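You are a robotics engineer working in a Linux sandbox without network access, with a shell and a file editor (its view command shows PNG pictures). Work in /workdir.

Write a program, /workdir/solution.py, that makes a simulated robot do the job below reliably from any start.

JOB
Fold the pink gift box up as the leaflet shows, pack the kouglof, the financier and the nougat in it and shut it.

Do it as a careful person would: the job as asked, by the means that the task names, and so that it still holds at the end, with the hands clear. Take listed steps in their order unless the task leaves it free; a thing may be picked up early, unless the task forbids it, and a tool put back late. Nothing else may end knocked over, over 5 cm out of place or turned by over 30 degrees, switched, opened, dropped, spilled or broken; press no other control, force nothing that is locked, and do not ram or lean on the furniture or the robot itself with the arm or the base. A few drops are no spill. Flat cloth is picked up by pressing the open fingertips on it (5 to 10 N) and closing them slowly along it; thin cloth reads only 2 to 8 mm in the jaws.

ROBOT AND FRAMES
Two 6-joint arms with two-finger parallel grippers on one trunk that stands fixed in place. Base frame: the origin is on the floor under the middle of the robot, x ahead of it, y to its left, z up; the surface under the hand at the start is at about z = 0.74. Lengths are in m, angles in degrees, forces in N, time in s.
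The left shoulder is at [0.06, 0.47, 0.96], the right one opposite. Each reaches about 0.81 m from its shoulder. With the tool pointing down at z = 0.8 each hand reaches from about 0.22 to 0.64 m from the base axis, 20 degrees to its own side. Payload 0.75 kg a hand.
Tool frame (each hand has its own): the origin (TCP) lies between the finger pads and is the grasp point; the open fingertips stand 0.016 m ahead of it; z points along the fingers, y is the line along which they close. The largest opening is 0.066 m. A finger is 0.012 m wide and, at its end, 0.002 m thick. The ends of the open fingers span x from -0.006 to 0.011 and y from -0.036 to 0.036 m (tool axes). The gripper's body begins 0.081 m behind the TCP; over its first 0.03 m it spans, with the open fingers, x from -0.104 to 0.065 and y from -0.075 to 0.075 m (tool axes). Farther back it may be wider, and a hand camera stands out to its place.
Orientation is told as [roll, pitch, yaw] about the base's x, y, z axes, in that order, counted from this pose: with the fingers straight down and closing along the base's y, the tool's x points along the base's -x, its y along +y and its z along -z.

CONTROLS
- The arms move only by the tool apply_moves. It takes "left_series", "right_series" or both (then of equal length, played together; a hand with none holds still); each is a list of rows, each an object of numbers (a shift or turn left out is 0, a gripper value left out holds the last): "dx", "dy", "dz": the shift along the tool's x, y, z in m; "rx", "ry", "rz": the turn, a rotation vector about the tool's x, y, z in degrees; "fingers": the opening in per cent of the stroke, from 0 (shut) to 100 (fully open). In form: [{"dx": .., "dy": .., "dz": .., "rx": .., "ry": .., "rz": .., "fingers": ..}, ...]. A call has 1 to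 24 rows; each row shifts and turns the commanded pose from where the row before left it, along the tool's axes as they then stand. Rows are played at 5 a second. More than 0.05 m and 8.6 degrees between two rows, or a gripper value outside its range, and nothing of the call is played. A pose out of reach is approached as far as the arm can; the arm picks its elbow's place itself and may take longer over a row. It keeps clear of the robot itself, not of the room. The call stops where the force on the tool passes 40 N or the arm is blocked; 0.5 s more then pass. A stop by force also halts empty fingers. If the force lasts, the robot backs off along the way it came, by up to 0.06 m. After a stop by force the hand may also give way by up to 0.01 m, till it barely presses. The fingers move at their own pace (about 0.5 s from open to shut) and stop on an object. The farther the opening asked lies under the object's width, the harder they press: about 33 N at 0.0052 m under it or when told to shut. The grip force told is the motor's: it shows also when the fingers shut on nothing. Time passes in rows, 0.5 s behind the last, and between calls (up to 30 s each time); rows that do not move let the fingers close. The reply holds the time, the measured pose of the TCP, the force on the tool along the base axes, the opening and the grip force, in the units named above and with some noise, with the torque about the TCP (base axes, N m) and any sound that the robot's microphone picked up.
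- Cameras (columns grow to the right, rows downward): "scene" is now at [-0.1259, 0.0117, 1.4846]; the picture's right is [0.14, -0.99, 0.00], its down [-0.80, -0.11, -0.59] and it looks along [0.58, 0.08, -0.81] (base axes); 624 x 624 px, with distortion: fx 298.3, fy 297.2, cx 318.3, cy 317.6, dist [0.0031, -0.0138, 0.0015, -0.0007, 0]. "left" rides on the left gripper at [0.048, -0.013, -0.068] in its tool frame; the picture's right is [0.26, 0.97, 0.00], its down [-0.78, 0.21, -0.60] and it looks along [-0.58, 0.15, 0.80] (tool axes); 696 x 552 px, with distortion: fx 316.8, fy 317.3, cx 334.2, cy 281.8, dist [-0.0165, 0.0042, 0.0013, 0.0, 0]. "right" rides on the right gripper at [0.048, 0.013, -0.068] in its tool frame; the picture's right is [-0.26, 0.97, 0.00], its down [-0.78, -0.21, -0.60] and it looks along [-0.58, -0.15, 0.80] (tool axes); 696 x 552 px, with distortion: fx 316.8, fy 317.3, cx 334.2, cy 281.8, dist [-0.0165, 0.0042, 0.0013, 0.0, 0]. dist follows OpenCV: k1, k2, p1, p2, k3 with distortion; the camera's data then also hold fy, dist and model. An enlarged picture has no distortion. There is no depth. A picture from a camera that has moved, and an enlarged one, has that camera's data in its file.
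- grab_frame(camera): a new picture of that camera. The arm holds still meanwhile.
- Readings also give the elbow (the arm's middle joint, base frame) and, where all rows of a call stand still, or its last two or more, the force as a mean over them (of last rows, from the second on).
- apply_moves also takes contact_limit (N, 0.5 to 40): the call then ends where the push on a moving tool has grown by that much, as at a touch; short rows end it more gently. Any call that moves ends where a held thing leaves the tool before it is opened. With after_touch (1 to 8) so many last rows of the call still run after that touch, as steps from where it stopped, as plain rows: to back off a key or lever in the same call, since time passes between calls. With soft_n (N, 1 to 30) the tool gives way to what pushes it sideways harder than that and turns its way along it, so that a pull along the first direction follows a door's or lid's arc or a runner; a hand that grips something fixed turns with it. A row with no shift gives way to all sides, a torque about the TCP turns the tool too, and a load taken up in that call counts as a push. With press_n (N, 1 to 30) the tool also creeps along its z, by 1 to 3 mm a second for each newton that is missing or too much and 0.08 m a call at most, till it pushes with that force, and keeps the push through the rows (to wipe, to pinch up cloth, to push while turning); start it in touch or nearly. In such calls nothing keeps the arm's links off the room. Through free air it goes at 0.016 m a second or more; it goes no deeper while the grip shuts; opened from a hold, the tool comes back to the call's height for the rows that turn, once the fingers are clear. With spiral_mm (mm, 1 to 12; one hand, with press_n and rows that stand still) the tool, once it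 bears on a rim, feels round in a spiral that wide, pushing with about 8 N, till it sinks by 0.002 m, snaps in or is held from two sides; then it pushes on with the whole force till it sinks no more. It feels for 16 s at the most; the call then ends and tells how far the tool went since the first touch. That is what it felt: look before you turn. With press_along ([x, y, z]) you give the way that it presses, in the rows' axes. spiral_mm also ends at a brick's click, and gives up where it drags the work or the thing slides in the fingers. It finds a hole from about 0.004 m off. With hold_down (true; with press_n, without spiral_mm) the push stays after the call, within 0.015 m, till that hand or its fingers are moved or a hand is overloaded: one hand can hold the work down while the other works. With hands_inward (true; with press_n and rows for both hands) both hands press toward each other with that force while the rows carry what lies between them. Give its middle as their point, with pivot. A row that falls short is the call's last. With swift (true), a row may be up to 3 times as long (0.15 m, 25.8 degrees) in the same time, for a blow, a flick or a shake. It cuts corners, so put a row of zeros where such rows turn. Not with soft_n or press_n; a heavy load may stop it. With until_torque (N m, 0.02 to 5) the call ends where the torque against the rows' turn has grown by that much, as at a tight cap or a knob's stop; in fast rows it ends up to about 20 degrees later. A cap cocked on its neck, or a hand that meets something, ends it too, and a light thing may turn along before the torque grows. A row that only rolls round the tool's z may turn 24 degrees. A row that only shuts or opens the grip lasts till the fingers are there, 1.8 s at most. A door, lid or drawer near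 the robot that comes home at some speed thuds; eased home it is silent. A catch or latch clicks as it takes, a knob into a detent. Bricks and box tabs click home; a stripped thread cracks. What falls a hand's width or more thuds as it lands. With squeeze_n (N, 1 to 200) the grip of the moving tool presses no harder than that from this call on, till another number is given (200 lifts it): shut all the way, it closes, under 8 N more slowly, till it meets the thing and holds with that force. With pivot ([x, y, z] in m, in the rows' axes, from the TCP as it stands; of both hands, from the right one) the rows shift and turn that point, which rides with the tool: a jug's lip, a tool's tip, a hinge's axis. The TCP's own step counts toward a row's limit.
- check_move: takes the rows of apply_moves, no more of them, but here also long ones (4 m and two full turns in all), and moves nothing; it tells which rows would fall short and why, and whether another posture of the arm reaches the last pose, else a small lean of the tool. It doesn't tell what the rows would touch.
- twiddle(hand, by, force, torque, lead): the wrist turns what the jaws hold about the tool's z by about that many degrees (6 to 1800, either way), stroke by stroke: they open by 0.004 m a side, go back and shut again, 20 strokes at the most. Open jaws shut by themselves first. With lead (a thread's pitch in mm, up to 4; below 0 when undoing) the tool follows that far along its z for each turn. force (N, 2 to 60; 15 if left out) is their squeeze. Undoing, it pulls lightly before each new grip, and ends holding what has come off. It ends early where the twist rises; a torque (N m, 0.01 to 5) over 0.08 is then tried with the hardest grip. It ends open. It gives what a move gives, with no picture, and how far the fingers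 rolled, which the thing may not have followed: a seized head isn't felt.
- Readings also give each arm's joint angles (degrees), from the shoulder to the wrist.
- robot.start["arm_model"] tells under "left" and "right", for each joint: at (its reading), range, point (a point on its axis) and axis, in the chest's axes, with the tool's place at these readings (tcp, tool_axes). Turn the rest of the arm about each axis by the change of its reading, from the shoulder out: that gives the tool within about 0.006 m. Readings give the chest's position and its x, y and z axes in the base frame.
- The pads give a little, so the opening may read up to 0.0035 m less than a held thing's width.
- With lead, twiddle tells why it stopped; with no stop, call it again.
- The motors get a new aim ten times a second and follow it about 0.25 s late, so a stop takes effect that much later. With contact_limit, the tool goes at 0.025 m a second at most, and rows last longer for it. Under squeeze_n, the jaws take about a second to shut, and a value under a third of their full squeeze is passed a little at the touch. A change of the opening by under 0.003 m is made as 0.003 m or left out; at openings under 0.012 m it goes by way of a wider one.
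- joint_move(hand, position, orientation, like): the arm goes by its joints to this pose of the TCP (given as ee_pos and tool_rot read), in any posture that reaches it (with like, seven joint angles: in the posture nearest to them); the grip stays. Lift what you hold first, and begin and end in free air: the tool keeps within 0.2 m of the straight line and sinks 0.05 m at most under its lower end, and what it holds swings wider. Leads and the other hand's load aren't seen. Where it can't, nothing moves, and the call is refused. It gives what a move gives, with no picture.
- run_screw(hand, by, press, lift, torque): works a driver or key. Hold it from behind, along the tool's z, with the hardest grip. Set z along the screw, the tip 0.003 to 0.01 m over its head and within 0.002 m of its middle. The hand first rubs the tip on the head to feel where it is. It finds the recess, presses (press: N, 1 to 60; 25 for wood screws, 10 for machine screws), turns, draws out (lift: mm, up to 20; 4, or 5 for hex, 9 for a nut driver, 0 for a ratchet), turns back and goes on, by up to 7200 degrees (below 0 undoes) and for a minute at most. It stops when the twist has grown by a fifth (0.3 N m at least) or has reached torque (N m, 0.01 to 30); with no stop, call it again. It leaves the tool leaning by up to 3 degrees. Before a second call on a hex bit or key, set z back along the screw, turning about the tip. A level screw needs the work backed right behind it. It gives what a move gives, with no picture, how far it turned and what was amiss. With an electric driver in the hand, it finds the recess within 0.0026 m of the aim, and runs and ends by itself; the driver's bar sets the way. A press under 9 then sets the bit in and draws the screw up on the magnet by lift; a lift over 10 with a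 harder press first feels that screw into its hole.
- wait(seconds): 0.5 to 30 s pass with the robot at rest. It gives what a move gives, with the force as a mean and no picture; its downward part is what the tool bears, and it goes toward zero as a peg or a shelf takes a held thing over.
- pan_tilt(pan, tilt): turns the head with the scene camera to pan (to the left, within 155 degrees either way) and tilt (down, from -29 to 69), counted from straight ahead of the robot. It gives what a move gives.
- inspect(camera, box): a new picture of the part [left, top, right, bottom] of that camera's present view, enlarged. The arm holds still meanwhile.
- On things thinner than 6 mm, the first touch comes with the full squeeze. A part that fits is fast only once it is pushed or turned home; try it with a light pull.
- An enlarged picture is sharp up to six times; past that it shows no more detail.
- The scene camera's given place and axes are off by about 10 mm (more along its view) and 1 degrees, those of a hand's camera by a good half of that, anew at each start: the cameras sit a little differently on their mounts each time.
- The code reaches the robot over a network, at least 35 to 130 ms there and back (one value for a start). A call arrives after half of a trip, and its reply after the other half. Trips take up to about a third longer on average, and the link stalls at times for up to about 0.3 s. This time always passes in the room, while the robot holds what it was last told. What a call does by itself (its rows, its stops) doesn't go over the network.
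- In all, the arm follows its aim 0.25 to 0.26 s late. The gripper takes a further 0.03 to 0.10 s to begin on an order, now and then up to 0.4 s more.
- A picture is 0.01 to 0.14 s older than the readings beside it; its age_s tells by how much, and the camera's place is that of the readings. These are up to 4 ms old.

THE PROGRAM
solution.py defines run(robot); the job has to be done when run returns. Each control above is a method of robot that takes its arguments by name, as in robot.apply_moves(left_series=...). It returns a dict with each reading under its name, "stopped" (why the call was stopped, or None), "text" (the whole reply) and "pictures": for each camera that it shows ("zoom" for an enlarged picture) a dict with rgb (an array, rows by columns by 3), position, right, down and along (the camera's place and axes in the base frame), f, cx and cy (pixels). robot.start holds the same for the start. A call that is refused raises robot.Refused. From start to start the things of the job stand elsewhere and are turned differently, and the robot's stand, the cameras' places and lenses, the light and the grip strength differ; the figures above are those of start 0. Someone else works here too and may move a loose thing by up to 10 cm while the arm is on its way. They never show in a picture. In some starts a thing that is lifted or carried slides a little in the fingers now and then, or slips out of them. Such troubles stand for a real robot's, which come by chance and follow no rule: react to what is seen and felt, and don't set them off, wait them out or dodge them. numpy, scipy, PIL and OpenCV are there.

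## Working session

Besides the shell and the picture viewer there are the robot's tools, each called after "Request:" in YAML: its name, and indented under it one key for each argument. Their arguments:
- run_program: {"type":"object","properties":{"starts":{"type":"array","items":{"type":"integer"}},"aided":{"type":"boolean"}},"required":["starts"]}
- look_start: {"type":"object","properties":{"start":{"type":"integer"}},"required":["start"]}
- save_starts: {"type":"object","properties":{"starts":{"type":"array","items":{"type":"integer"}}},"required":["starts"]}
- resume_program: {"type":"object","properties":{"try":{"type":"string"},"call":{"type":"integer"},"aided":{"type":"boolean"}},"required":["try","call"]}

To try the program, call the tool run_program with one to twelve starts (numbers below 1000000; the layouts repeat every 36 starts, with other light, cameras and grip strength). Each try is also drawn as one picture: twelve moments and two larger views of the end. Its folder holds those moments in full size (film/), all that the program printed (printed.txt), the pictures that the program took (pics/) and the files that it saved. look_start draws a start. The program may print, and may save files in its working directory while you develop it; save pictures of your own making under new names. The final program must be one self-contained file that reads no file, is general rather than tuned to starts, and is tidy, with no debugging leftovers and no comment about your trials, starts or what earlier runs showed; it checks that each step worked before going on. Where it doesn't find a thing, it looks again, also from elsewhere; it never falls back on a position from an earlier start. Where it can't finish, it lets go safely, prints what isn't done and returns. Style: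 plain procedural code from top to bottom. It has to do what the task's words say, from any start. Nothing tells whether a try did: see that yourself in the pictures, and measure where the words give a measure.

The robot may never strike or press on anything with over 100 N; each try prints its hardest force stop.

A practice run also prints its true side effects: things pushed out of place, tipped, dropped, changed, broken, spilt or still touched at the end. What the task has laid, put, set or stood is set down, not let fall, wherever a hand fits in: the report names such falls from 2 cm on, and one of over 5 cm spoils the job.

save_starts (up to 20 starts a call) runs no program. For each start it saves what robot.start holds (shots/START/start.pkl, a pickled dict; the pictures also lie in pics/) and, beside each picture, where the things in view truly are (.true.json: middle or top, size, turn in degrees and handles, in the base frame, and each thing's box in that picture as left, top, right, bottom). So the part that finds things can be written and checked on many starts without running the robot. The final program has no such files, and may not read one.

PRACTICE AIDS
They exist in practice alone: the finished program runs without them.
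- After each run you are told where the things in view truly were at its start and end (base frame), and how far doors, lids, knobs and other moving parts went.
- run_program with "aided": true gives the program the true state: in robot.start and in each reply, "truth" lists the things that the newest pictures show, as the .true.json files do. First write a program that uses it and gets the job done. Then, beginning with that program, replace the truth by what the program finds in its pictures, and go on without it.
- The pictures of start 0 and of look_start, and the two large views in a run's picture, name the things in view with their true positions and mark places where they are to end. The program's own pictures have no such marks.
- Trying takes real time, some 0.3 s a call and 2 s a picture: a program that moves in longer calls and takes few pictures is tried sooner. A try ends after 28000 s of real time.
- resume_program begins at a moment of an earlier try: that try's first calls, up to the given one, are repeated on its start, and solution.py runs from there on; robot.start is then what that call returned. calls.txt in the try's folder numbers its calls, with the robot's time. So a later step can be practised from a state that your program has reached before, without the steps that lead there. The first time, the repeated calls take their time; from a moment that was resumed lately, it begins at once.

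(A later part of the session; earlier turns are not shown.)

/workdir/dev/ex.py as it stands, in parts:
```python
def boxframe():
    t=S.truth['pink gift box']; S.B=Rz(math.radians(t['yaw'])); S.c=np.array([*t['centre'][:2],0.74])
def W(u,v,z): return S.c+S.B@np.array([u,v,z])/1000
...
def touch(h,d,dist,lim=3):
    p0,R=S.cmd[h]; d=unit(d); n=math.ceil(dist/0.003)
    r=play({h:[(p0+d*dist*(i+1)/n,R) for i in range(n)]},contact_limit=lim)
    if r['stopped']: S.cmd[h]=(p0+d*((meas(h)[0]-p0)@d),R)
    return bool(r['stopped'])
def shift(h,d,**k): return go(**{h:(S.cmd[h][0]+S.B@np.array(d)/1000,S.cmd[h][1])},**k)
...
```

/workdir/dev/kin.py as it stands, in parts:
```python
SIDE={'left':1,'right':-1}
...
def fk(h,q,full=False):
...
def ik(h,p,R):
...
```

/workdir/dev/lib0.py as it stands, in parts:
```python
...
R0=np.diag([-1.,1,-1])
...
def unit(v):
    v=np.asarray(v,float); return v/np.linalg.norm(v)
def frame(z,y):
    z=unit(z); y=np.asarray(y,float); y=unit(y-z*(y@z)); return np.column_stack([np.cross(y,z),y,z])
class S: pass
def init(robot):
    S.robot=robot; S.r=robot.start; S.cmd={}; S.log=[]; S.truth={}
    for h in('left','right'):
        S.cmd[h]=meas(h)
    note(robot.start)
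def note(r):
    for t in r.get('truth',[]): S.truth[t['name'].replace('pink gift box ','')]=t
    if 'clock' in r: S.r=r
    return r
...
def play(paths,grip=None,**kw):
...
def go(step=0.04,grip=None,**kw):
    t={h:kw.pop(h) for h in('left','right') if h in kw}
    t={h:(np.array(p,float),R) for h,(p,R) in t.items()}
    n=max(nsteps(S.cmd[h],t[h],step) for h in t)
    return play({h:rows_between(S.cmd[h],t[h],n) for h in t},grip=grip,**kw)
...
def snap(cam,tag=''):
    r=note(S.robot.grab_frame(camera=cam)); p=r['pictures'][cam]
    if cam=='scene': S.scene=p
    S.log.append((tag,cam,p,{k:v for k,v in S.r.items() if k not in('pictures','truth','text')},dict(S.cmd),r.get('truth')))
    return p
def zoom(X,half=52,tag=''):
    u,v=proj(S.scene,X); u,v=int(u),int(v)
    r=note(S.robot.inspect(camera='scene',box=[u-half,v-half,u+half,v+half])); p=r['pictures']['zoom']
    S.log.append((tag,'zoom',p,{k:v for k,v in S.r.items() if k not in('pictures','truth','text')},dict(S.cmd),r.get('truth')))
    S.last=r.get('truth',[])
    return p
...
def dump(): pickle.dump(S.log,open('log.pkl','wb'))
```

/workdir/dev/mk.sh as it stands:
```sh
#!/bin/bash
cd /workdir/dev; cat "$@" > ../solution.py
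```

```bash
cd /workdir/dev; python3 - <<'E'
import pickle
L=pickle.load(open('../runs/005_start8/log.pkl','rb'))
ks=set()
for t in L:
    for k,v in t[3].items():
        if k not in ks: ks.add(k); 
print([k for k in ks if not k.startswith(('left_','right_'))])
for t in L:
    for k,v in t[3].items():
        if 'short' in k or 'reach' in k: print(k,v)
E
cat > e6.py <<'E'
def jgo(h,p,R,step=7):
    q0=ik(h,*S.cmd[h]); q1=ik(h,p,R); n=max(2,math.ceil(max(abs(q1-q0)*[2.2,2,1.5,1,1,1]).item()/step*1.5))
    return play({h:[fk(h,q0+(q1-q0)*(i+1)/n) for i in range(n-1)]+[(np.array(p),R)]*2})
def rec(h,tag): S.recs.append((h,tag,S.cmd[h],{k:v for k,v in S.r.items() if k.startswith(h+'_')}))
def run(robot):
    init(robot); boxframe(); S.recs=[]
    go(right=([0.28,-0.35,1.0],R0),left=([0.28,0.42,1.05],R0))
    note(robot.pan_tilt(pan=15,tilt=53)); snap('scene'); zoom(W(0,60,0),90,'blank')
    rng=np.random.default_rng(1)
    for h,s in SIDE.items():
        k=0
        while k<12:
            t=np.radians(rng.uniform(0,40)); az=rng.uniform(-np.pi,np.pi)
            z=np.array([np.sin(t)*np.cos(az),np.sin(t)*np.sin(az),-np.cos(t)]); yaw=rng.uniform(-np.pi,np.pi)
            R=frame(z,[-np.sin(yaw),np.cos(yaw),0]); look=R@unit([-0.25,0,0.95])
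            if look[2]>-0.85: continue
            P=W(rng.uniform(-60,60)+(80 if s<0 else 0),rng.uniform(0,80),0)-look*rng.uniform(0.11,0.2)
            q=ik(h,P,R)
            if q is None or q[1]>62 or q[4]<25 or q[4]>115 or abs(q[3])>100 or abs(q[5])>150 or P[0]<0.27 or P[2]<0.85 or P[0]>S.c[0]+0.15: continue
            jgo(h,P,R); rec(h,'free'); snap(h); zoom(P+R[:,2]*0.0,52,h); k+=1
        for d in([0,-0.03,0],):
            P=np.array([0.33,0.0,0.80])+[0,S.c[1]+(-0.07 if s<0 else 0.05),0]; P[0]=S.c[0]
            R=frame([0.2,0.45,-1],[0,1,0]) if s<0 else frame([0.1,-0.2,-1],[0,1,0])
            jgo(h,P+[0,0,0.1],R); go(**{h:(P-[0,0,0.025],R)},grip={h:0}); touch(h,[0,0,-1],0.04); rec(h,'touch')
            for dd in([0,0,-3],[0,0,-3],[3,0,-2],[-6,0,0],[3,4,0],[0,-8,0]):
                shift(h,np.array(dd)*(1 if s>0 else 2)); rec(h,'press')
            zoom(P-[0,0,0.05],52,h+'press')
            go(**{h:(P+[0,0,0.1],R)},grip={h:100})
        jgo(h,np.array([0.28,0.42*s,1.05]),R0)
    dump(); pickle.dump(S.recs,open('recs.pkl','wb'))
E
./mk.sh lib0.py kin.py ex.py e6.py
```

```text
['chest position', 'stopped', 'clock', "right joints allow a turn about the tool's z of", 'chest axes', "left joints allow a turn about the tool's z of", 'head pan, tilt']
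```

Request:
run_program:
  starts: [1,2,6,8]
  aided: true

```text
start 1: the program crashed; ended at 135 s after 79 calls; force stops 0; side effects: none; picture: runs/018_start1/film.png
truly, at the start (base frame, m): pink gift box middle [0.319, 0.148, 0.741], turned -77.0 degrees; kouglof middle [0.486, -0.208, 0.755], turned 110.0 degrees; pink gift box inside top [0.323, 0.148, 0.743], turned -77.0 degrees; financier middle [0.41, -0.235, 0.753], turned 110.0 degrees; nougat middle [0.335, -0.262, 0.754], turned 110.0 degrees; gold cake dish middle [0.41, -0.235, 0.744], turned 110.0 degrees; pink gift box right inner wall middle [0.364, -0.049, 0.741], turned to -0.0 degrees (shut 90.0, open 0.0); pink gift box right outer wall middle [0.35, 0.014, 0.741], turned to -0.0 degrees (shut 90.0, open 0.0); pink gift box right wall top middle [0.357, -0.018, 0.741], turned to -0.0 degrees (shut 90.0, open 0.0); pink gift box back wall middle [0.397, 0.166, 0.741], turned to -0.0 degrees (shut 90.0, open 0.0); pink gift box right back ear middle [0.425, 0.041, 0.741], turned to 0.0 degrees (shut 90.0, open 0.0); pink gift box front wall middle [0.241, 0.129, 0.741], turned to 0.0 degrees (shut 90.0, open 0.0); pink gift box right front ear middle [0.271, 0.006, 0.741], turned to -0.0 degrees (shut 90.0, open 0.0); pink gift box right lid wing middle [0.501, 0.069, 0.741], turned to 0.0 degrees (shut 90.0, open 0.0); pink gift box lid middle [0.474, 0.184, 0.741], turned to -0.0 degrees (shut 90.0, open 0.0); pink gift box left outer wall middle [0.288, 0.281, 0.741], turned to -0.0 degrees (shut 90.0, open 0.0)
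truly, at the end (base frame, m): pink gift box middle [0.319, 0.158, 0.742], turned -77.0 degrees; kouglof middle [0.486, -0.208, 0.755], turned 110.0 degrees; pink gift box inside top [0.323, 0.159, 0.743], turned -77.0 degrees; financier middle [0.41, -0.235, 0.753], turned 110.0 degrees; nougat middle [0.335, -0.262, 0.754], turned 110.0 degrees; pink gift box right outer wall middle [0.349, 0.024, 0.742], turned to 0.0 degrees (shut 90.0, open 0.0); pink gift box right wall top middle [0.356, -0.008, 0.742], turned to -0.0 degrees (shut 90.0, open 0.0); pink gift box right front ear middle [0.27, 0.016, 0.742], turned to 0.0 degrees (shut 90.0, open 0.0); pink gift box right back ear middle [0.424, 0.051, 0.742], turned to 0.0 degrees (shut 90.0, open 0.0); pink gift box right inner wall middle [0.363, -0.038, 0.742], turned to -0.0 degrees (shut 90.0, open 0.0); pink gift box front wall middle [0.241, 0.14, 0.742], turned to 0.1 degrees (shut 90.0, open 0.0); pink gift box back wall middle [0.398, 0.176, 0.742], turned to 0.0 degrees (shut 90.0, open 0.0); pink gift box right lid wing middle [0.501, 0.078, 0.742], turned to 0.0 degrees (shut 90.0, open 0.0); pink gift box lid middle [0.474, 0.193, 0.742], turned to -0.0 degrees (shut 90.0, open 0.0); pink gift box left outer wall middle [0.289, 0.292, 0.742], turned to -0.0 degrees (shut 90.0, open 0.0); pink gift box left front ear middle [0.214, 0.265, 0.742], turned to 0.0 degrees (shut 90.0, open 0.0)
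truly, parts that move: pink gift box right inner wall turns from 90 (shut) to 0 (open) degrees: -0 at the start, -0 to -0 on the way, -0 at the end; pink gift box right outer wall turns from 90 (shut) to 0 (open) degrees: -0 at the start, -0 to -0 on the way, 0 at the end; pink gift box right wall top turns from 90 (shut) to 0 (open) degrees: -0 at the start, -0 to -0 on the way, -0 at the end; pink gift box back wall turns from 90 (shut) to 0 (open) degrees: -0 at the start, -0 to -0 on the way, 0 at the end; pink gift box right back ear turns from 90 (shut) to 0 (open) degrees: 0 at the start, 0 to 0 on the way, 0 at the end; pink gift box front wall turns from 90 (shut) to 0 (open) degrees: 0 at the start, 0 to 0.1 on the way, 0.1 at the end; pink gift box right front ear turns from 90 (shut) to 0 (open) degrees: -0 at the start, -0 to -0 on the way, 0 at the end; pink gift box right lid wing turns from 90 (shut) to 0 (open) degrees: 0 at the start, 0 to 0 on the way, 0 at the end
Traceback (most recent call last):
  File "solution.py", line 148, in run
    jgo(h,P,R); rec(h,'free'); snap(h); zoom(P+R[:,2]*0.0,52,h); k+=1
    ~~~^^^^^^^
  File "solution.py", line 131, in jgo
    return play({h:[fk(h,q0+(q1-q0)*(i+1)/n) for i in range(n-1)]+[(np.array(p),R)]*2})
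  File "solution.py", line 43, in play
    r=note(S.robot.apply_moves(**args,**kw))
           ~~~~~~~~~~~~~~~~~~~^^^^^^^^^^^^^
Refused: row 1 steps farther than a row can; nothing moved

start 2: the program ran to its end; ended at 176 s after 111 calls; force stops 0; side effects: none; picture: runs/018_start2/film.png
truly, at the start (base frame, m): pink gift box middle [0.326, 0.11, 0.741], turned -89.0 degrees; kouglof middle [0.592, -0.219, 0.755], turned 97.0 degrees; pink gift box inside top [0.33, 0.11, 0.743], turned -89.0 degrees; financier middle [0.513, -0.229, 0.753], turned 97.0 degrees; nougat middle [0.433, -0.24, 0.754], turned 97.0 degrees; pink gift box front wall middle [0.246, 0.109, 0.741], turned to 0.0 degrees (shut 90.0, open 0.0); pink gift box right inner wall middle [0.328, -0.091, 0.741], turned to 0.0 degrees (shut 90.0, open 0.0); pink gift box right front ear middle [0.248, -0.018, 0.741], turned to -0.0 degrees (shut 90.0, open 0.0); pink gift box right wall top middle [0.328, -0.06, 0.741], turned to -0.0 degrees (shut 90.0, open 0.0); pink gift box back wall middle [0.407, 0.111, 0.741], turned to -0.0 degrees (shut 90.0, open 0.0); pink gift box right outer wall middle [0.327, -0.027, 0.741], turned to -0.0 degrees (shut 90.0, open 0.0); pink gift box left front ear middle [0.245, 0.237, 0.741], turned to -0.0 degrees (shut 90.0, open 0.0); pink gift box left outer wall middle [0.324, 0.248, 0.741], turned to -0.0 degrees (shut 90.0, open 0.0); pink gift box right back ear middle [0.406, -0.016, 0.741], turned to 0.0 degrees (shut 90.0, open 0.0); pink gift box left back ear middle [0.404, 0.238, 0.741], turned to 0.0 degrees (shut 90.0, open 0.0); pink gift box left wall top middle [0.324, 0.28, 0.741], turned to -0.0 degrees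 (shut 90.0, open 0.0)
truly, at the end (base frame, m): pink gift box middle [0.326, 0.108, 0.742], turned -89.0 degrees; kouglof middle [0.592, -0.219, 0.755], turned 97.0 degrees; pink gift box inside top [0.33, 0.108, 0.743], turned -89.0 degrees; financier middle [0.513, -0.229, 0.753], turned 97.0 degrees; nougat middle [0.433, -0.24, 0.754], turned 97.0 degrees; twine spool middle [0.415, -0.44, 0.757], turned 180.0 degrees; pink gift box left inner wall middle [0.324, 0.309, 0.742], turned to 0.0 degrees (shut 90.0, open 0.0); pink gift box left wall top middle [0.325, 0.278, 0.742], turned to 0.0 degrees (shut 90.0, open 0.0); pink gift box left outer wall middle [0.325, 0.245, 0.742], turned to 0.0 degrees (shut 90.0, open 0.0); pink gift box left front ear middle [0.246, 0.235, 0.742], turned to 0.0 degrees (shut 90.0, open 0.0); slate platter middle [0.485, 0.52, 0.743], turned -90.0 degrees; pink gift box left back ear middle [0.404, 0.236, 0.742], turned to 0.1 degrees (shut 90.0, open 0.0); twine spool middle [0.535, -0.44, 0.757], turned 180.0 degrees; pink gift box left lid wing middle [0.485, 0.227, 0.742], turned to 0.0 degrees (shut 90.0, open 0.0); gold cake dish middle [0.513, -0.229, 0.744], turned 97.0 degrees; pink gift box front wall middle [0.246, 0.107, 0.742], turned to 0.0 degrees (shut 90.0, open 0.0)
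truly, parts that move: pink gift box front wall turns from 90 (shut) to 0 (open) degrees: 0 at the start, 0 to 0 on the way, 0 at the end; pink gift box right inner wall turns from 90 (shut) to 0 (open) degrees: 0 at the start, 0 to 0 on the way, -0 at the end; pink gift box right front ear turns from 90 (shut) to 0 (open) degrees: -0 at the start, -0 to -0 on the way, 0 at the end; pink gift box right wall top turns from 90 (shut) to 0 (open) degrees: -0 at the start, -0 to -0 on the way, -0 at the end; pink gift box back wall turns from 90 (shut) to 0 (open) degrees: -0 at the start, -0 to -0 on the way, -0 at the end; pink gift box right outer wall turns from 90 (shut) to 0 (open) degrees: -0 at the start, -0 to -0 on the way, 0 at the end; pink gift box left front ear turns from 90 (shut) to 0 (open) degrees: -0 at the start, -0 to -0 on the way, 0 at the end; pink gift box left outer wall turns from 90 (shut) to 0 (open) degrees: -0 at the start, -0 to -0 on the way, 0 at the end

start 6: the program crashed; ended at 99 s after 62 calls; force stops 0; side effects: none; picture: runs/018_start6/film.png
truly, at the start (base frame, m): pink gift box middle [0.376, 0.142, 0.741], turned -71.0 degrees; kouglof middle [0.492, -0.235, 0.755], turned 97.0 degrees; pink gift box inside top [0.38, 0.143, 0.743], turned -71.0 degrees; financier middle [0.412, -0.244, 0.753], turned 97.0 degrees; nougat middle [0.333, -0.254, 0.754], turned 97.0 degrees; gold cake dish middle [0.412, -0.244, 0.744], turned 97.0 degrees; twine spool middle [0.415, -0.44, 0.757], turned 180.0 degrees; twine spool middle [0.535, -0.44, 0.757], turned 180.0 degrees; pink gift box front wall middle [0.3, 0.116, 0.741], turned to 0.0 degrees (shut 90.0, open 0.0); pink gift box right front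 ear middle [0.343, -0.004, 0.741], turned to -0.0 degrees (shut 90.0, open 0.0); pink gift box right inner wall middle [0.442, -0.048, 0.741], turned to 0.0 degrees (shut 90.0, open 0.0); pink gift box right outer wall middle [0.421, 0.012, 0.741], turned to -0.0 degrees (shut 90.0, open 0.0); pink gift box right wall top middle [0.432, -0.018, 0.741], turned to -0.0 degrees (shut 90.0, open 0.0); pink gift box left front ear middle [0.259, 0.236, 0.741], turned to -0.0 degrees (shut 90.0, open 0.0); pink gift box back wall middle [0.452, 0.169, 0.741], turned to -0.0 degrees (shut 90.0, open 0.0); pink gift box right back ear middle [0.492, 0.048, 0.741], turned to 0.0 degrees (shut 90.0, open 0.0)
truly, at the end (base frame, m): pink gift box middle [0.374, 0.156, 0.741], turned -71.0 degrees; kouglof middle [0.492, -0.235, 0.755], turned 97.0 degrees; pink gift box inside top [0.378, 0.157, 0.743], turned -71.0 degrees; financier middle [0.412, -0.244, 0.753], turned 97.0 degrees; nougat middle [0.333, -0.254, 0.754], turned 97.0 degrees; pink gift box right outer wall middle [0.418, 0.026, 0.742], turned to 0.0 degrees (shut 90.0, open 0.0); pink gift box right wall top middle [0.429, -0.005, 0.742], turned to -0.0 degrees (shut 90.0, open 0.0); pink gift box right front ear middle [0.34, 0.01, 0.742], turned to 0.0 degrees (shut 90.0, open 0.0); pink gift box right back ear middle [0.49, 0.061, 0.742], turned to 0.0 degrees (shut 90.0, open 0.0); pink gift box right inner wall middle [0.439, -0.035, 0.742], turned to -0.0 degrees (shut 90.0, open 0.0); pink gift box front wall middle [0.298, 0.13, 0.742], turned to 0.0 degrees (shut 90.0, open 0.0); pink gift box back wall middle [0.45, 0.182, 0.742], turned to 0.0 degrees (shut 90.0, open 0.0); pink gift box right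 lid wing middle [0.563, 0.096, 0.742], turned to 0.0 degrees (shut 90.0, open 0.0); pink gift box lid middle [0.525, 0.207, 0.742], turned to -0.0 degrees (shut 90.0, open 0.0); pink gift box left outer wall middle [0.33, 0.286, 0.742], turned to 0.0 degrees (shut 90.0, open 0.0); pink gift box left front ear middle [0.258, 0.251, 0.742], turned to 0.1 degrees (shut 90.0, open 0.0)
truly, parts that move: pink gift box front wall turns from 90 (shut) to 0 (open) degrees: 0 at the start, 0 to 0 on the way, 0 at the end; pink gift box right front ear turns from 90 (shut) to 0 (open) degrees: -0 at the start, -0 to -0 on the way, 0 at the end; pink gift box right inner wall turns from 90 (shut) to 0 (open) degrees: 0 at the start, 0 to 0 on the way, -0 at the end; pink gift box right outer wall turns from 90 (shut) to 0 (open) degrees: -0 at the start, -0 to -0 on the way, 0 at the end; pink gift box right wall top turns from 90 (shut) to 0 (open) degrees: -0 at the start, -0 to -0 on the way, -0 at the end; pink gift box left front ear turns from 90 (shut) to 0 (open) degrees: -0 at the start, -0 to 0.1 on the way, 0.1 at the end; pink gift box back wall turns from 90 (shut) to 0 (open) degrees: -0 at the start, -0 to -0 on the way, 0 at the end; pink gift box right back ear turns from 90 (shut) to 0 (open) degrees: 0 at the start, 0 to 0 on the way, 0 at the end
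Traceback (most recent call last):
  File "solution.py", line 148, in run
    jgo(h,P,R); rec(h,'free'); snap(h); zoom(P+R[:,2]*0.0,52,h); k+=1
    ~~~^^^^^^^
  File "solution.py", line 131, in jgo
    return play({h:[fk(h,q0+(q1-q0)*(i+1)/n) for i in range(n-1)]+[(np.array(p),R)]*2})
  File "solution.py", line 43, in play
    r=note(S.robot.apply_moves(**args,**kw))
           ~~~~~~~~~~~~~~~~~~~^^^^^^^^^^^^^
Refused: row 1 steps farther than a row can; nothing moved

start 8: the program crashed; ended at 111 s after 70 calls; force stops 0; side effects: none; picture: runs/018_start8/film.png
truly, at the start (base frame, m): pink gift box middle [0.377, 0.146, 0.741], turned -91.0 degrees; kouglof middle [0.586, -0.151, 0.755], turned 110.0 degrees; pink gift box inside top [0.381, 0.146, 0.743], turned -91.0 degrees; financier middle [0.51, -0.178, 0.753], turned 110.0 degrees; nougat middle [0.435, -0.205, 0.754], turned 110.0 degrees; pink gift box front wall middle [0.297, 0.148, 0.741], turned to 0.0 degrees (shut 90.0, open 0.0); pink gift box right front ear middle [0.295, 0.021, 0.741], turned to -0.0 degrees (shut 90.0, open 0.0); pink gift box back wall middle [0.458, 0.145, 0.741], turned to -0.0 degrees (shut 90.0, open 0.0); pink gift box left front ear middle [0.3, 0.275, 0.741], turned to -0.0 degrees (shut 90.0, open 0.0); pink gift box right outer wall middle [0.374, 0.009, 0.741], turned to -0.0 degrees (shut 90.0, open 0.0); pink gift box right inner wall middle [0.373, -0.055, 0.741], turned to 0.0 degrees (shut 90.0, open 0.0); pink gift box left outer wall middle [0.38, 0.284, 0.741], turned to -0.0 degrees (shut 90.0, open 0.0); pink gift box right wall top middle [0.374, -0.023, 0.741], turned to -0.0 degrees (shut 90.0, open 0.0); pink gift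 box right back ear middle [0.454, 0.018, 0.741], turned to 0.0 degrees (shut 90.0, open 0.0); pink gift box left wall top middle [0.38, 0.316, 0.741], turned to -0.0 degrees (shut 90.0, open 0.0); pink gift box left back ear middle [0.458, 0.272, 0.741], turned to 0.0 degrees (shut 90.0, open 0.0)
truly, at the end (base frame, m): pink gift box middle [0.378, 0.158, 0.742], turned -91.0 degrees; kouglof middle [0.586, -0.151, 0.755], turned 110.0 degrees; pink gift box inside top [0.382, 0.157, 0.743], turned -91.0 degrees; financier middle [0.51, -0.178, 0.753], turned 110.0 degrees; nougat middle [0.435, -0.205, 0.754], turned 110.0 degrees; pink gift box right outer wall middle [0.374, 0.02, 0.742], turned to 0.0 degrees (shut 90.0, open 0.0); pink gift box right wall top middle [0.373, -0.012, 0.742], turned to -0.0 degrees (shut 90.0, open 0.0); pink gift box right back ear middle [0.453, 0.028, 0.742], turned to 0.0 degrees (shut 90.0, open 0.0); pink gift box right front ear middle [0.295, 0.032, 0.742], turned to 0.0 degrees (shut 90.0, open 0.0); pink gift box right inner wall middle [0.372, -0.044, 0.742], turned to -0.0 degrees (shut 90.0, open 0.0); pink gift box back wall middle [0.458, 0.155, 0.742], turned to 0.0 degrees (shut 90.0, open 0.0); pink gift box front wall middle [0.297, 0.16, 0.742], turned to 0.0 degrees (shut 90.0, open 0.0); pink gift box right lid wing middle [0.534, 0.035, 0.742], turned to 0.0 degrees (shut 90.0, open 0.0); pink gift box lid middle [0.537, 0.153, 0.742], turned to -0.0 degrees (shut 90.0, open 0.0); pink gift box left back ear middle [0.46, 0.283, 0.742], turned to 0.0 degrees (shut 90.0, open 0.0); pink gift box left outer wall middle [0.381, 0.295, 0.742], turned to 0.0 degrees (shut 90.0, open 0.0)
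truly, parts that move: pink gift box front wall turns from 90 (shut) to 0 (open) degrees: 0 at the start, 0 to 0 on the way, 0 at the end; pink gift box right front ear turns from 90 (shut) to 0 (open) degrees: -0 at the start, -0 to -0 on the way, 0 at the end; pink gift box back wall turns from 90 (shut) to 0 (open) degrees: -0 at the start, -0 to -0 on the way, 0 at the end; pink gift box left front ear turns from 90 (shut) to 0 (open) degrees: -0 at the start, -0 to -0 on the way, 0 at the end; pink gift box right outer wall turns from 90 (shut) to 0 (open) degrees: -0 at the start, -0 to -0 on the way, 0 at the end; pink gift box right inner wall turns from 90 (shut) to 0 (open) degrees: 0 at the start, 0 to 0 on the way, -0 at the end; pink gift box left outer wall turns from 90 (shut) to 0 (open) degrees: -0 at the start, -0 to -0 on the way, 0 at the end; pink gift box right wall top turns from 90 (shut) to 0 (open) degrees: -0 at the start, -0 to -0 on the way, -0 at the end
Traceback (most recent call last):
  File "solution.py", line 148, in run
    jgo(h,P,R); rec(h,'free'); snap(h); zoom(P+R[:,2]*0.0,52,h); k+=1
    ~~~^^^^^^^
  File "solution.py", line 131, in jgo
    return play({h:[fk(h,q0+(q1-q0)*(i+1)/n) for i in range(n-1)]+[(np.array(p),R)]*2})
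  File "solution.py", line 43, in play
    r=note(S.robot.apply_moves(**args,**kw))
           ~~~~~~~~~~~~~~~~~~~^^^^^^^^^^^^^
Refused: row 1 steps farther than a row can; nothing moved
```

```bash
ls /workdir/runs | tail -4
```

```text
018_start1
018_start2
018_start6
018_start8
```

```bash
cd /workdir; ls; ls dev runs; cat dev/lib0.py; cat dev/kin.py; cat dev/ex.py
```

```text
dev
pics
runs
shots
solution.py
start0
dev:
cal1.py
e1.py
e2.py
e3.py
e4.py
e5.py
e6.py
ex.py
kin.py
last.sh
lib0.py
mk.sh
mont.py
rect.py
vis0.py

runs:
002_start0
003_start8
004_start8
005_start8
006_start8
007_start8
008_start8
009_start8
010_start8
011_start8
012_start8
013_start8
014_start8
015_start8
016_start8
017_start8
018_start1
018_start2
018_start6
018_start8
import math, pickle
import numpy as np
import cv2
from scipy.spatial.transform import Rotation as Rot
R0=np.diag([-1.,1,-1])
def rpy2R(r): return Rot.from_euler('xyz',r,degrees=True).as_matrix()@R0
def R2rpy(R): return Rot.from_matrix(R@R0).as_euler('xyz',degrees=True)
def unit(v):
    v=np.asarray(v,float); return v/np.linalg.norm(v)
def frame(z,y):
    z=unit(z); y=np.asarray(y,float); y=unit(y-z*(y@z)); return np.column_stack([np.cross(y,z),y,z])
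class S: pass
def init(robot):
    S.robot=robot; S.r=robot.start; S.cmd={}; S.log=[]; S.truth={}
    for h in('left','right'):
        S.cmd[h]=meas(h)
    note(robot.start)
def note(r):
    for t in r.get('truth',[]): S.truth[t['name'].replace('pink gift box ','')]=t
    if 'clock' in r: S.r=r
    return r
def meas(h): return np.array(S.r[h+'_ee_pos']),rpy2R(S.r[h+'_tool_rot'])
def rows_between(a,b,n):
    (p0,Ra),(p1,Rb)=a,b
    w=Rot.from_matrix(Ra.T@Rb).as_rotvec()
    return [(p0+(p1-p0)*(i+1)/n,Ra@Rot.from_rotvec(w*(i+1)/n).as_matrix()) for i in range(n)]
def nsteps(a,b,step,turn=8):
    return max(1,math.ceil(np.linalg.norm(b[0]-a[0])/step-1e-9),math.ceil(np.degrees(Rot.from_matrix(a[1].T@b[1]).magnitude())/turn))
def play(paths,grip=None,**kw):
    n=max(len(p) for p in paths.values())
    for k in range(0,n,24):
        args={}
        for h,p in paths.items():
            rows=[]
            for i in range(k,min(n,k+24)):
                q=p[min(i,len(p)-1)]; c=S.cmd[h]
                d=c[1].T@(q[0]-c[0]); w=Rot.from_matrix(c[1].T@q[1]).as_rotvec(degrees=True)
                row=dict(zip(('dx','dy','dz','rx','ry','rz'),map(float,[*d,*w])))
                if len(q)>2 and q[2] is not None: row['fingers']=float(q[2])
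                elif grip and h in grip: row['fingers']=float(grip[h])
                rows.append(row); S.cmd[h]=(q[0],q[1])
            args[h+'_series']=rows
        r=note(S.robot.apply_moves(**args,**kw))
        if r['stopped']:
            
            if 'as was asked' not in r['stopped']: print('STOPPED',r['stopped'])
            break
    return r
def go(step=0.04,grip=None,**kw):
    t={h:kw.pop(h) for h in('left','right') if h in kw}
    t={h:(np.array(p,float),R) for h,(p,R) in t.items()}
    n=max(nsteps(S.cmd[h],t[h],step) for h in t)
    return play({h:rows_between(S.cmd[h],t[h],n) for h in t},grip=grip,**kw)
def fingers(**g):
    return play({h:[S.cmd[h]]*2 for h in g},grip=g)
def show(h,tag=''):
    p,R=meas(h); c=S.cmd[h]
    e=Rot.from_matrix(R@c[1].T).as_rotvec(degrees=True)
    print(tag,h,'p',np.round(p*1000,1),'m-c',np.round((p-c[0])*1000,1),np.round(e,1),'F',S.r[h+'_ft_force'],'gap',S.r[h+'_finger_gap'])
def proj(p,X):
    d=np.array(X)-p['position']; z=d@p['along']
    return p['cx']+p['f']*(d@p['right'])/z, p['cy']+p['f']*(d@p['down'])/z
def snap(cam,tag=''):
    r=note(S.robot.grab_frame(camera=cam)); p=r['pictures'][cam]
    if cam=='scene': S.scene=p
    S.log.append((tag,cam,p,{k:v for k,v in S.r.items() if k not in('pictures','truth','text')},dict(S.cmd),r.get('truth')))
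    return p
def zoom(X,half=52,tag=''):
    u,v=proj(S.scene,X); u,v=int(u),int(v)
    r=note(S.robot.inspect(camera='scene',box=[u-half,v-half,u+half,v+half])); p=r['pictures']['zoom']
    S.log.append((tag,'zoom',p,{k:v for k,v in S.r.items() if k not in('pictures','truth','text')},dict(S.cmd),r.get('truth')))
    S.last=r.get('truth',[])
    return p
def angles(tag=''):
    print(tag,'|',', '.join('%s %.0f'%(t['name'][14:],t['now']) for t in S.last if 'now' in t and abs(t['now'])>1.4))
def dump(): pickle.dump(S.log,open('log.pkl','wb'))
SIDE={'left':1,'right':-1}
L1=math.hypot(0.3,0.06); A1=math.atan2(0.06,0.3); L2=0.3; L3=0.1997
def Rz(a): c,s=math.cos(a),math.sin(a); return np.array([[c,-s,0],[s,c,0],[0,0,1]])
def Ry(a): c,s=math.cos(a),math.sin(a); return np.array([[c,0,s],[0,1,0],[-s,0,c]])
def Rx(a): c,s=math.cos(a),math.sin(a); return np.array([[1,0,0],[0,c,-s],[0,s,c]])
TOOL=np.array([[0,0,1.],[0,1,0],[-1,0,0]])
def fk(h,q,full=False):
    s=SIDE[h]; q=np.radians(q)
    sh=np.array([0.06,0.47*s,0.96]); Ra=Rz(-s*q[0])
    el=sh+Ra@Ry(q[1]+A1)@[0,0,L1]
    Rf=Ra@Ry(q[1]+q[2]-math.pi/2); wr=el+Rf[:,0]*L2
    Rr=Rf@Rx(-s*q[3]); Rw=Rr@Ry(q[4]); R=Rw@Rx(-s*q[5])@TOOL
    p=wr+R[:,2]*L3
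    if full: return p,R,[sh,sh,el,wr,wr,wr],[np.array([0,0,-s*1.]),Ra[:,1],Ra[:,1],-s*Rf[:,0],Rr[:,1],-s*Rw[:,0]]
    return p,R
def ik(h,p,R):
    s=SIDE[h]; w=np.asarray(p)-R[:,2]*L3-[0.06,0.47*s,0.96]
    az=math.atan2(w[1],w[0]); r=math.hypot(w[0],w[1]); d=math.hypot(r,w[2])
    c=(d*d-L1*L1-L2*L2)/(2*L1*L2)
    if c>1: return None
    bend=math.acos(c); up=math.atan2(r,w[2])-math.atan2(L2*math.sin(bend),L1+L2*c)
    q2=up-A1; q3=bend+A1
    M=(Rz(az)@Ry(q2+q3-math.pi/2)).T@R@TOOL.T
    q5=math.acos(np.clip(M[0,0],-1,1)); q4=math.atan2(M[1,0],-M[2,0]); q6=math.atan2(M[0,1],M[0,2])
    return np.degrees([-s*az,q2,q3,-s*q4,q5,-s*q6])
def joints(h): q=S.r[h+'_joint angles']; return np.array([q[0],q[1],*q[3:]])
def boxframe():
    t=S.truth['pink gift box']; S.B=Rz(math.radians(t['yaw'])); S.c=np.array([*t['centre'][:2],0.74])
def W(u,v,z): return S.c+S.B@np.array([u,v,z])/1000
def Bx(p): return np.round(S.B.T@(p-S.c)*1000,1)
def ori(az,tilt,ydir):
    a,t=math.radians(az),math.radians(tilt)
    return S.B@frame([math.sin(t)*math.cos(a),math.sin(t)*math.sin(a),-math.cos(t)],ydir)
def pose(tip,R,off=(0,0,0.016)): return (np.asarray(tip)-R@np.array(off),R)
def tipshow(h,off=(0,0,0.016),tag=''):
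    p,R=meas(h); c=S.cmd[h]
    print(tag,h[0],'cmd',Bx(c[0]+c[1]@off),'tip',Bx(p+R@off),'F',np.round(S.B.T@S.r[h+'_ft_force'],1),np.round(Rot.from_matrix(R@c[1].T).as_rotvec(degrees=True),1))
def hold(h,n=2): return play({h:[S.cmd[h]]*n})
def chk(h,*poses):
    c=S.cmd[h]; rows=[]
    for q in poses:
        d=c[1].T@(np.array(q[0])-c[0]); w=Rot.from_matrix(c[1].T@q[1]).as_rotvec(degrees=True)
        rows.append(dict(zip(('dx','dy','dz','rx','ry','rz'),map(float,[*d,*w])))); c=q
    return S.robot.check_move(**{h+'_series':rows})
def touch(h,d,dist,lim=3):
    p0,R=S.cmd[h]; d=unit(d); n=math.ceil(dist/0.003)
    r=play({h:[(p0+d*dist*(i+1)/n,R) for i in range(n)]},contact_limit=lim)
    if r['stopped']: S.cmd[h]=(p0+d*((meas(h)[0]-p0)@d),R)
    return bool(r['stopped'])
def shift(h,d,**k): return go(**{h:(S.cmd[h][0]+S.B@np.array(d)/1000,S.cmd[h][1])},**k)
def tip(h,off): p,R=meas(h); return S.B.T@(p+R@off-S.c)*1000
def force(h): return S.B.T@S.r[h+'_ft_force']
```

```bash
cd /workdir; cat dev/e3.py; cat dev/e6.py; cat dev/vis0.py; cat dev/mont.py
```

```text
def run(robot):
    init(robot); boxframe(); note(robot.pan_tilt(pan=15,tilt=53)); snap('scene')
    RR=ori(165,40,[-1,0,0]); RL=ori(0,18,[-1,0,0])
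    go(right=pose(W(90,25,60),RR),left=pose(W(-260,0,70),RL),grip={'right':0})
    go(right=pose(W(90,25,5),RR)); go(right=pose(W(94,23,-22),RR),step=0.005)
    off=(0.002,0.034,0.016)
    go(left=pose(W(-248,28,10),RL,off));go(left=pose(W(-248,28,0),RL,off),step=0.004)
    go(left=pose(W(-218,28,0),RL,off),step=0.004)
    for u,z in((-217,8),(-216,14),(-214,24),(-208,40),(-200,50)): go(left=pose(W(u,28,z),RL,off),step=0.004)
    zoom(W(-170,0,0)); angles()
    go(left=pose(W(-260,28,55),RL,off),step=0.01); zoom(W(-170,0,0)); angles('released')
    RL=ori(0,55,[0,1,0]); off=(0.002,0,0.016); print(ik('left',*pose(W(-260,0,8),RL,off)))
    go(left=pose(W(-270,0,50),RL,off),grip={'left':0})
    go(left=pose(W(-260,0,8),RL,off),step=0.01); go(left=pose(W(-160,0,6),RL,off),step=0.005);  zoom(W(-170,0,0)); angles('under')
    def arc(a,r): return pose(W(-108-r*math.cos(math.radians(a)),0,3+r*math.sin(math.radians(a))),RL,off)
    for a in(60,90,110,130,150,170):
        play({'left':[arc(b,45) for b in np.arange(10,a+1,5)]}); zoom(W(-130,0,0)); angles()
        play({'left':[arc(b,48) for b in np.arange(a,9,-8)]+[arc(8,75),arc(5,100)]}); zoom(W(-130,0,0)); angles('released')
        if a==130:
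            note(robot.wait(seconds=30)); zoom(W(-130,0,0)); angles('30s')
        go(left=arc(10,45),step=0.01)
    dump()
def jgo(h,p,R,step=7):
    q0=ik(h,*S.cmd[h]); q1=ik(h,p,R); n=max(2,math.ceil(max(abs(q1-q0)*[2.2,2,1.5,1,1,1]).item()/step*1.5))
    return play({h:[fk(h,q0+(q1-q0)*(i+1)/n) for i in range(n-1)]+[(np.array(p),R)]*2})
def rec(h,tag): S.recs.append((h,tag,S.cmd[h],{k:v for k,v in S.r.items() if k.startswith(h+'_')}))
def run(robot):
    init(robot); boxframe(); S.recs=[]
    go(right=([0.28,-0.35,1.0],R0),left=([0.28,0.42,1.05],R0))
    note(robot.pan_tilt(pan=15,tilt=53)); snap('scene'); zoom(W(0,60,0),90,'blank')
    rng=np.random.default_rng(1)
    for h,s in SIDE.items():
        k=0
        while k<12:
            t=np.radians(rng.uniform(0,40)); az=rng.uniform(-np.pi,np.pi)
            z=np.array([np.sin(t)*np.cos(az),np.sin(t)*np.sin(az),-np.cos(t)]); yaw=rng.uniform(-np.pi,np.pi)
            R=frame(z,[-np.sin(yaw),np.cos(yaw),0]); look=R@unit([-0.25,0,0.95])
            if look[2]>-0.85: continue
            P=W(rng.uniform(-60,60)+(80 if s<0 else 0),rng.uniform(0,80),0)-look*rng.uniform(0.11,0.2)
            q=ik(h,P,R)
            if q is None or q[1]>62 or q[4]<25 or q[4]>115 or abs(q[3])>100 or abs(q[5])>150 or P[0]<0.27 or P[2]<0.85 or P[0]>S.c[0]+0.15: continue
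            jgo(h,P,R); rec(h,'free'); snap(h); zoom(P+R[:,2]*0.0,52,h); k+=1
        for d in([0,-0.03,0],):
            P=np.array([0.33,0.0,0.80])+[0,S.c[1]+(-0.07 if s<0 else 0.05),0]; P[0]=S.c[0]
            R=frame([0.2,0.45,-1],[0,1,0]) if s<0 else frame([0.1,-0.2,-1],[0,1,0])
            jgo(h,P+[0,0,0.1],R); go(**{h:(P-[0,0,0.025],R)},grip={h:0}); touch(h,[0,0,-1],0.04); rec(h,'touch')
            for dd in([0,0,-3],[0,0,-3],[3,0,-2],[-6,0,0],[3,4,0],[0,-8,0]):
                shift(h,np.array(dd)*(1 if s>0 else 2)); rec(h,'press')
            zoom(P-[0,0,0.05],52,h+'press')
            go(**{h:(P+[0,0,0.1],R)},grip={h:100})
        jgo(h,np.array([0.28,0.42*s,1.05]),R0)
    dump(); pickle.dump(S.recs,open('recs.pkl','wb'))
HALF=[(11,-108.8),(105.3,-108.8),(105.3,-106.7),(127.5,-105),(152.5,-91),(152.5,-58),(148.5,-54.3),None,(152.5,-52.5),(166.5,-52.5),None,(168,-48.5),(229,-46),(229,-10),None,(229,10),(229,46),(168,48.5),None,(166.5,52.5),(152.5,52.5),None,
 (152.3,58),(152.3,91.3),(127,105.3),(105.3,106.6),None,(99,111.7),(105,113),(117,119.5),(130,132.5),(145.7,154.5),(145.7,185.5),(97.3,202),None,(92.2,211),(92.2,238),(89.5,249),(82,257.5),(70,260.8),(0,260.8)]
def outline(step=6):
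    P=[];N=[]
    for a,b in zip(HALF,HALF[1:]):
        if a is None or b is None: continue
        a=np.array(a,float);b=np.array(b,float);l=np.linalg.norm(b-a)
        if l<5: continue
        n=max(1,int(l/step)); t=(b-a)/l
        for k in range(n):
            p=a+(b-a)*(k+.5)/n
            P+= [p,p*[-1,1]]; N+=[(t[1],-t[0]),(-t[1],-t[0])]
    P=np.c_[P,np.full(len(P),3.0)]/1000; N=np.c_[N,np.zeros(len(N))]
    return P,N
def camRT(p): 
    R=np.array([p['right'],p['down'],p['along']]); u,_,vt=np.linalg.svd(R); return (u@vt).T,np.array(p['position'],float)
def project(p,R,t,X):
    c=(X-t)@R; x=c[...,0]/c[...,2]; y=c[...,1]/c[...,2]
    if 'dist' in p:
        k1,k2,p1,p2,k3=p['dist']; r2=x*x+y*y; g=1+k1*r2+k2*r2*r2+k3*r2**3
        x,y=x*g+2*p1*x*y+p2*(r2+2*x*x),y*g+p1*(r2+2*y*y)+2*p2*x*y
    return np.stack([p['cx']+p['f']*x,p['cy']+p.get('fy',p['f'])*y],-1)
def sample(im,uv):
    return cv2.remap(im,uv[...,0].astype('f4'),uv[...,1].astype('f4'),cv2.INTER_LINEAR,borderMode=cv2.BORDER_CONSTANT)
def pinkness(rgb):
    f=cv2.GaussianBlur(rgb.astype('f4'),(0,0),0.8)
    return (f[...,2]-f[...,1])/(f.sum(-1)+30), f.mean(-1)
def fit_cam(p,X,N,R,t,ranges=(40,25,12,6,4,3)):
    from scipy.optimize import least_squares
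    k,br=pinkness(p['rgb']); H,W=k.shape; rgb=cv2.GaussianBlur(p['rgb'].astype('f4'),(0,0),0.7)
    for rg in ranges:
        uv=project(p,R,t,X); n=project(p,R,t,X+N*0.001)-uv
        T=np.cross(N,[0,0,1]); tt=project(p,R,t,X+T*0.001)-uv; m=np.c_[tt[:,1],-tt[:,0]]; m/=np.linalg.norm(m,axis=1)[:,None]; n=m*np.sign((m*n).sum(1))[:,None]
        s=np.arange(-rg-4,rg+4.1,0.5); g=uv[:,None]+n[:,None]*s[None,:,None]
        K=sample(k,g); B=sample(br,g); C=sample(rgb,g)
        d=K[:,:-16]-K[:,16:]; ok=(B[:,:-16]>90)&(B[:,16:]>90)
        if rg<=6:
            e=np.linalg.norm(C[:,6:-10]-C[:,10:-6],axis=-1)*np.sign((C[:,6:-10]-C[:,10:-6])@[0,0,1.])
            sc=np.where(ok&(d>0.025),e,0); j=sc.argmax(1); good=sc.max(1)>6
        else:
            d2=K[:,5:-11]-K[:,11:-5]
            sc=np.where(ok&(d>0.025),d+d2,0); j=sc.argmax(1); good=sc.max(1)>0
        off=s[8:-8][j]; good&=((X-t)@R[:,2]>0.03)
        tgt=uv+n*off[:,None]
        def res(x): return ((project(p,R@Rot.from_rotvec(x[:3]).as_matrix(),t+x[3:],X[good])-tgt[good])*n[good]).sum(1)
        if good.sum()<25: return None
        o=least_squares(lambda x:np.r_[res(x),x[:3]/0.1,x[3:]/0.02],np.zeros(6),loss='cauchy',f_scale=max(0.6,rg/6),x_scale=[1,1,1,.3,.3,.3])
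        r=res(o.x); R=R@Rot.from_rotvec(o.x[:3]).as_matrix(); t=t+o.x[3:]
    return R,t,good,r,tgt
#!/usr/bin/env python3
"""mont.py RUN kind [cols] [size] [from] [to] -> /tmp/m.png"""
import sys,glob
from PIL import Image,ImageDraw
run=sorted(glob.glob(f'/workdir/runs/{int(sys.argv[1]):03d}_*'))[0] if sys.argv[1].isdigit() else (sorted(glob.glob('/workdir/runs/*'),key=lambda p:int(p.split('/')[-1].split('_')[0]))[-1] if sys.argv[1]=='L' else sys.argv[1])
kind=sys.argv[2]; cols=int(sys.argv[3]) if len(sys.argv)>3 else 3; sz=int(sys.argv[4]) if len(sys.argv)>4 else 480
fs=[f for f in glob.glob(run+'/pics/*.png') if any(k in f.split('/')[-1] for k in kind.split(',')) and not f.split('/')[-1].startswith('000')]
fs.sort(key=lambda f:int(f.split('/')[-1].split('_')[0]))
a=int(sys.argv[5]) if len(sys.argv)>5 else 0; b=int(sys.argv[6]) if len(sys.argv)>6 else None
print(run,len(fs)); fs=fs[a:b]
W=Image.new('RGB',(sz*cols,sz*((len(fs)+cols-1)//cols)))
for i,f in enumerate(fs):
    im=Image.open(f); im.thumbnail((sz,sz),Image.LANCZOS); ImageDraw.Draw(im).text((3,3),f.split('/')[-1][:-4],fill=(0,0,255))
    W.paste(im,(sz*(i%cols),sz*(i//cols)))
W.save('/tmp/m.png')
```

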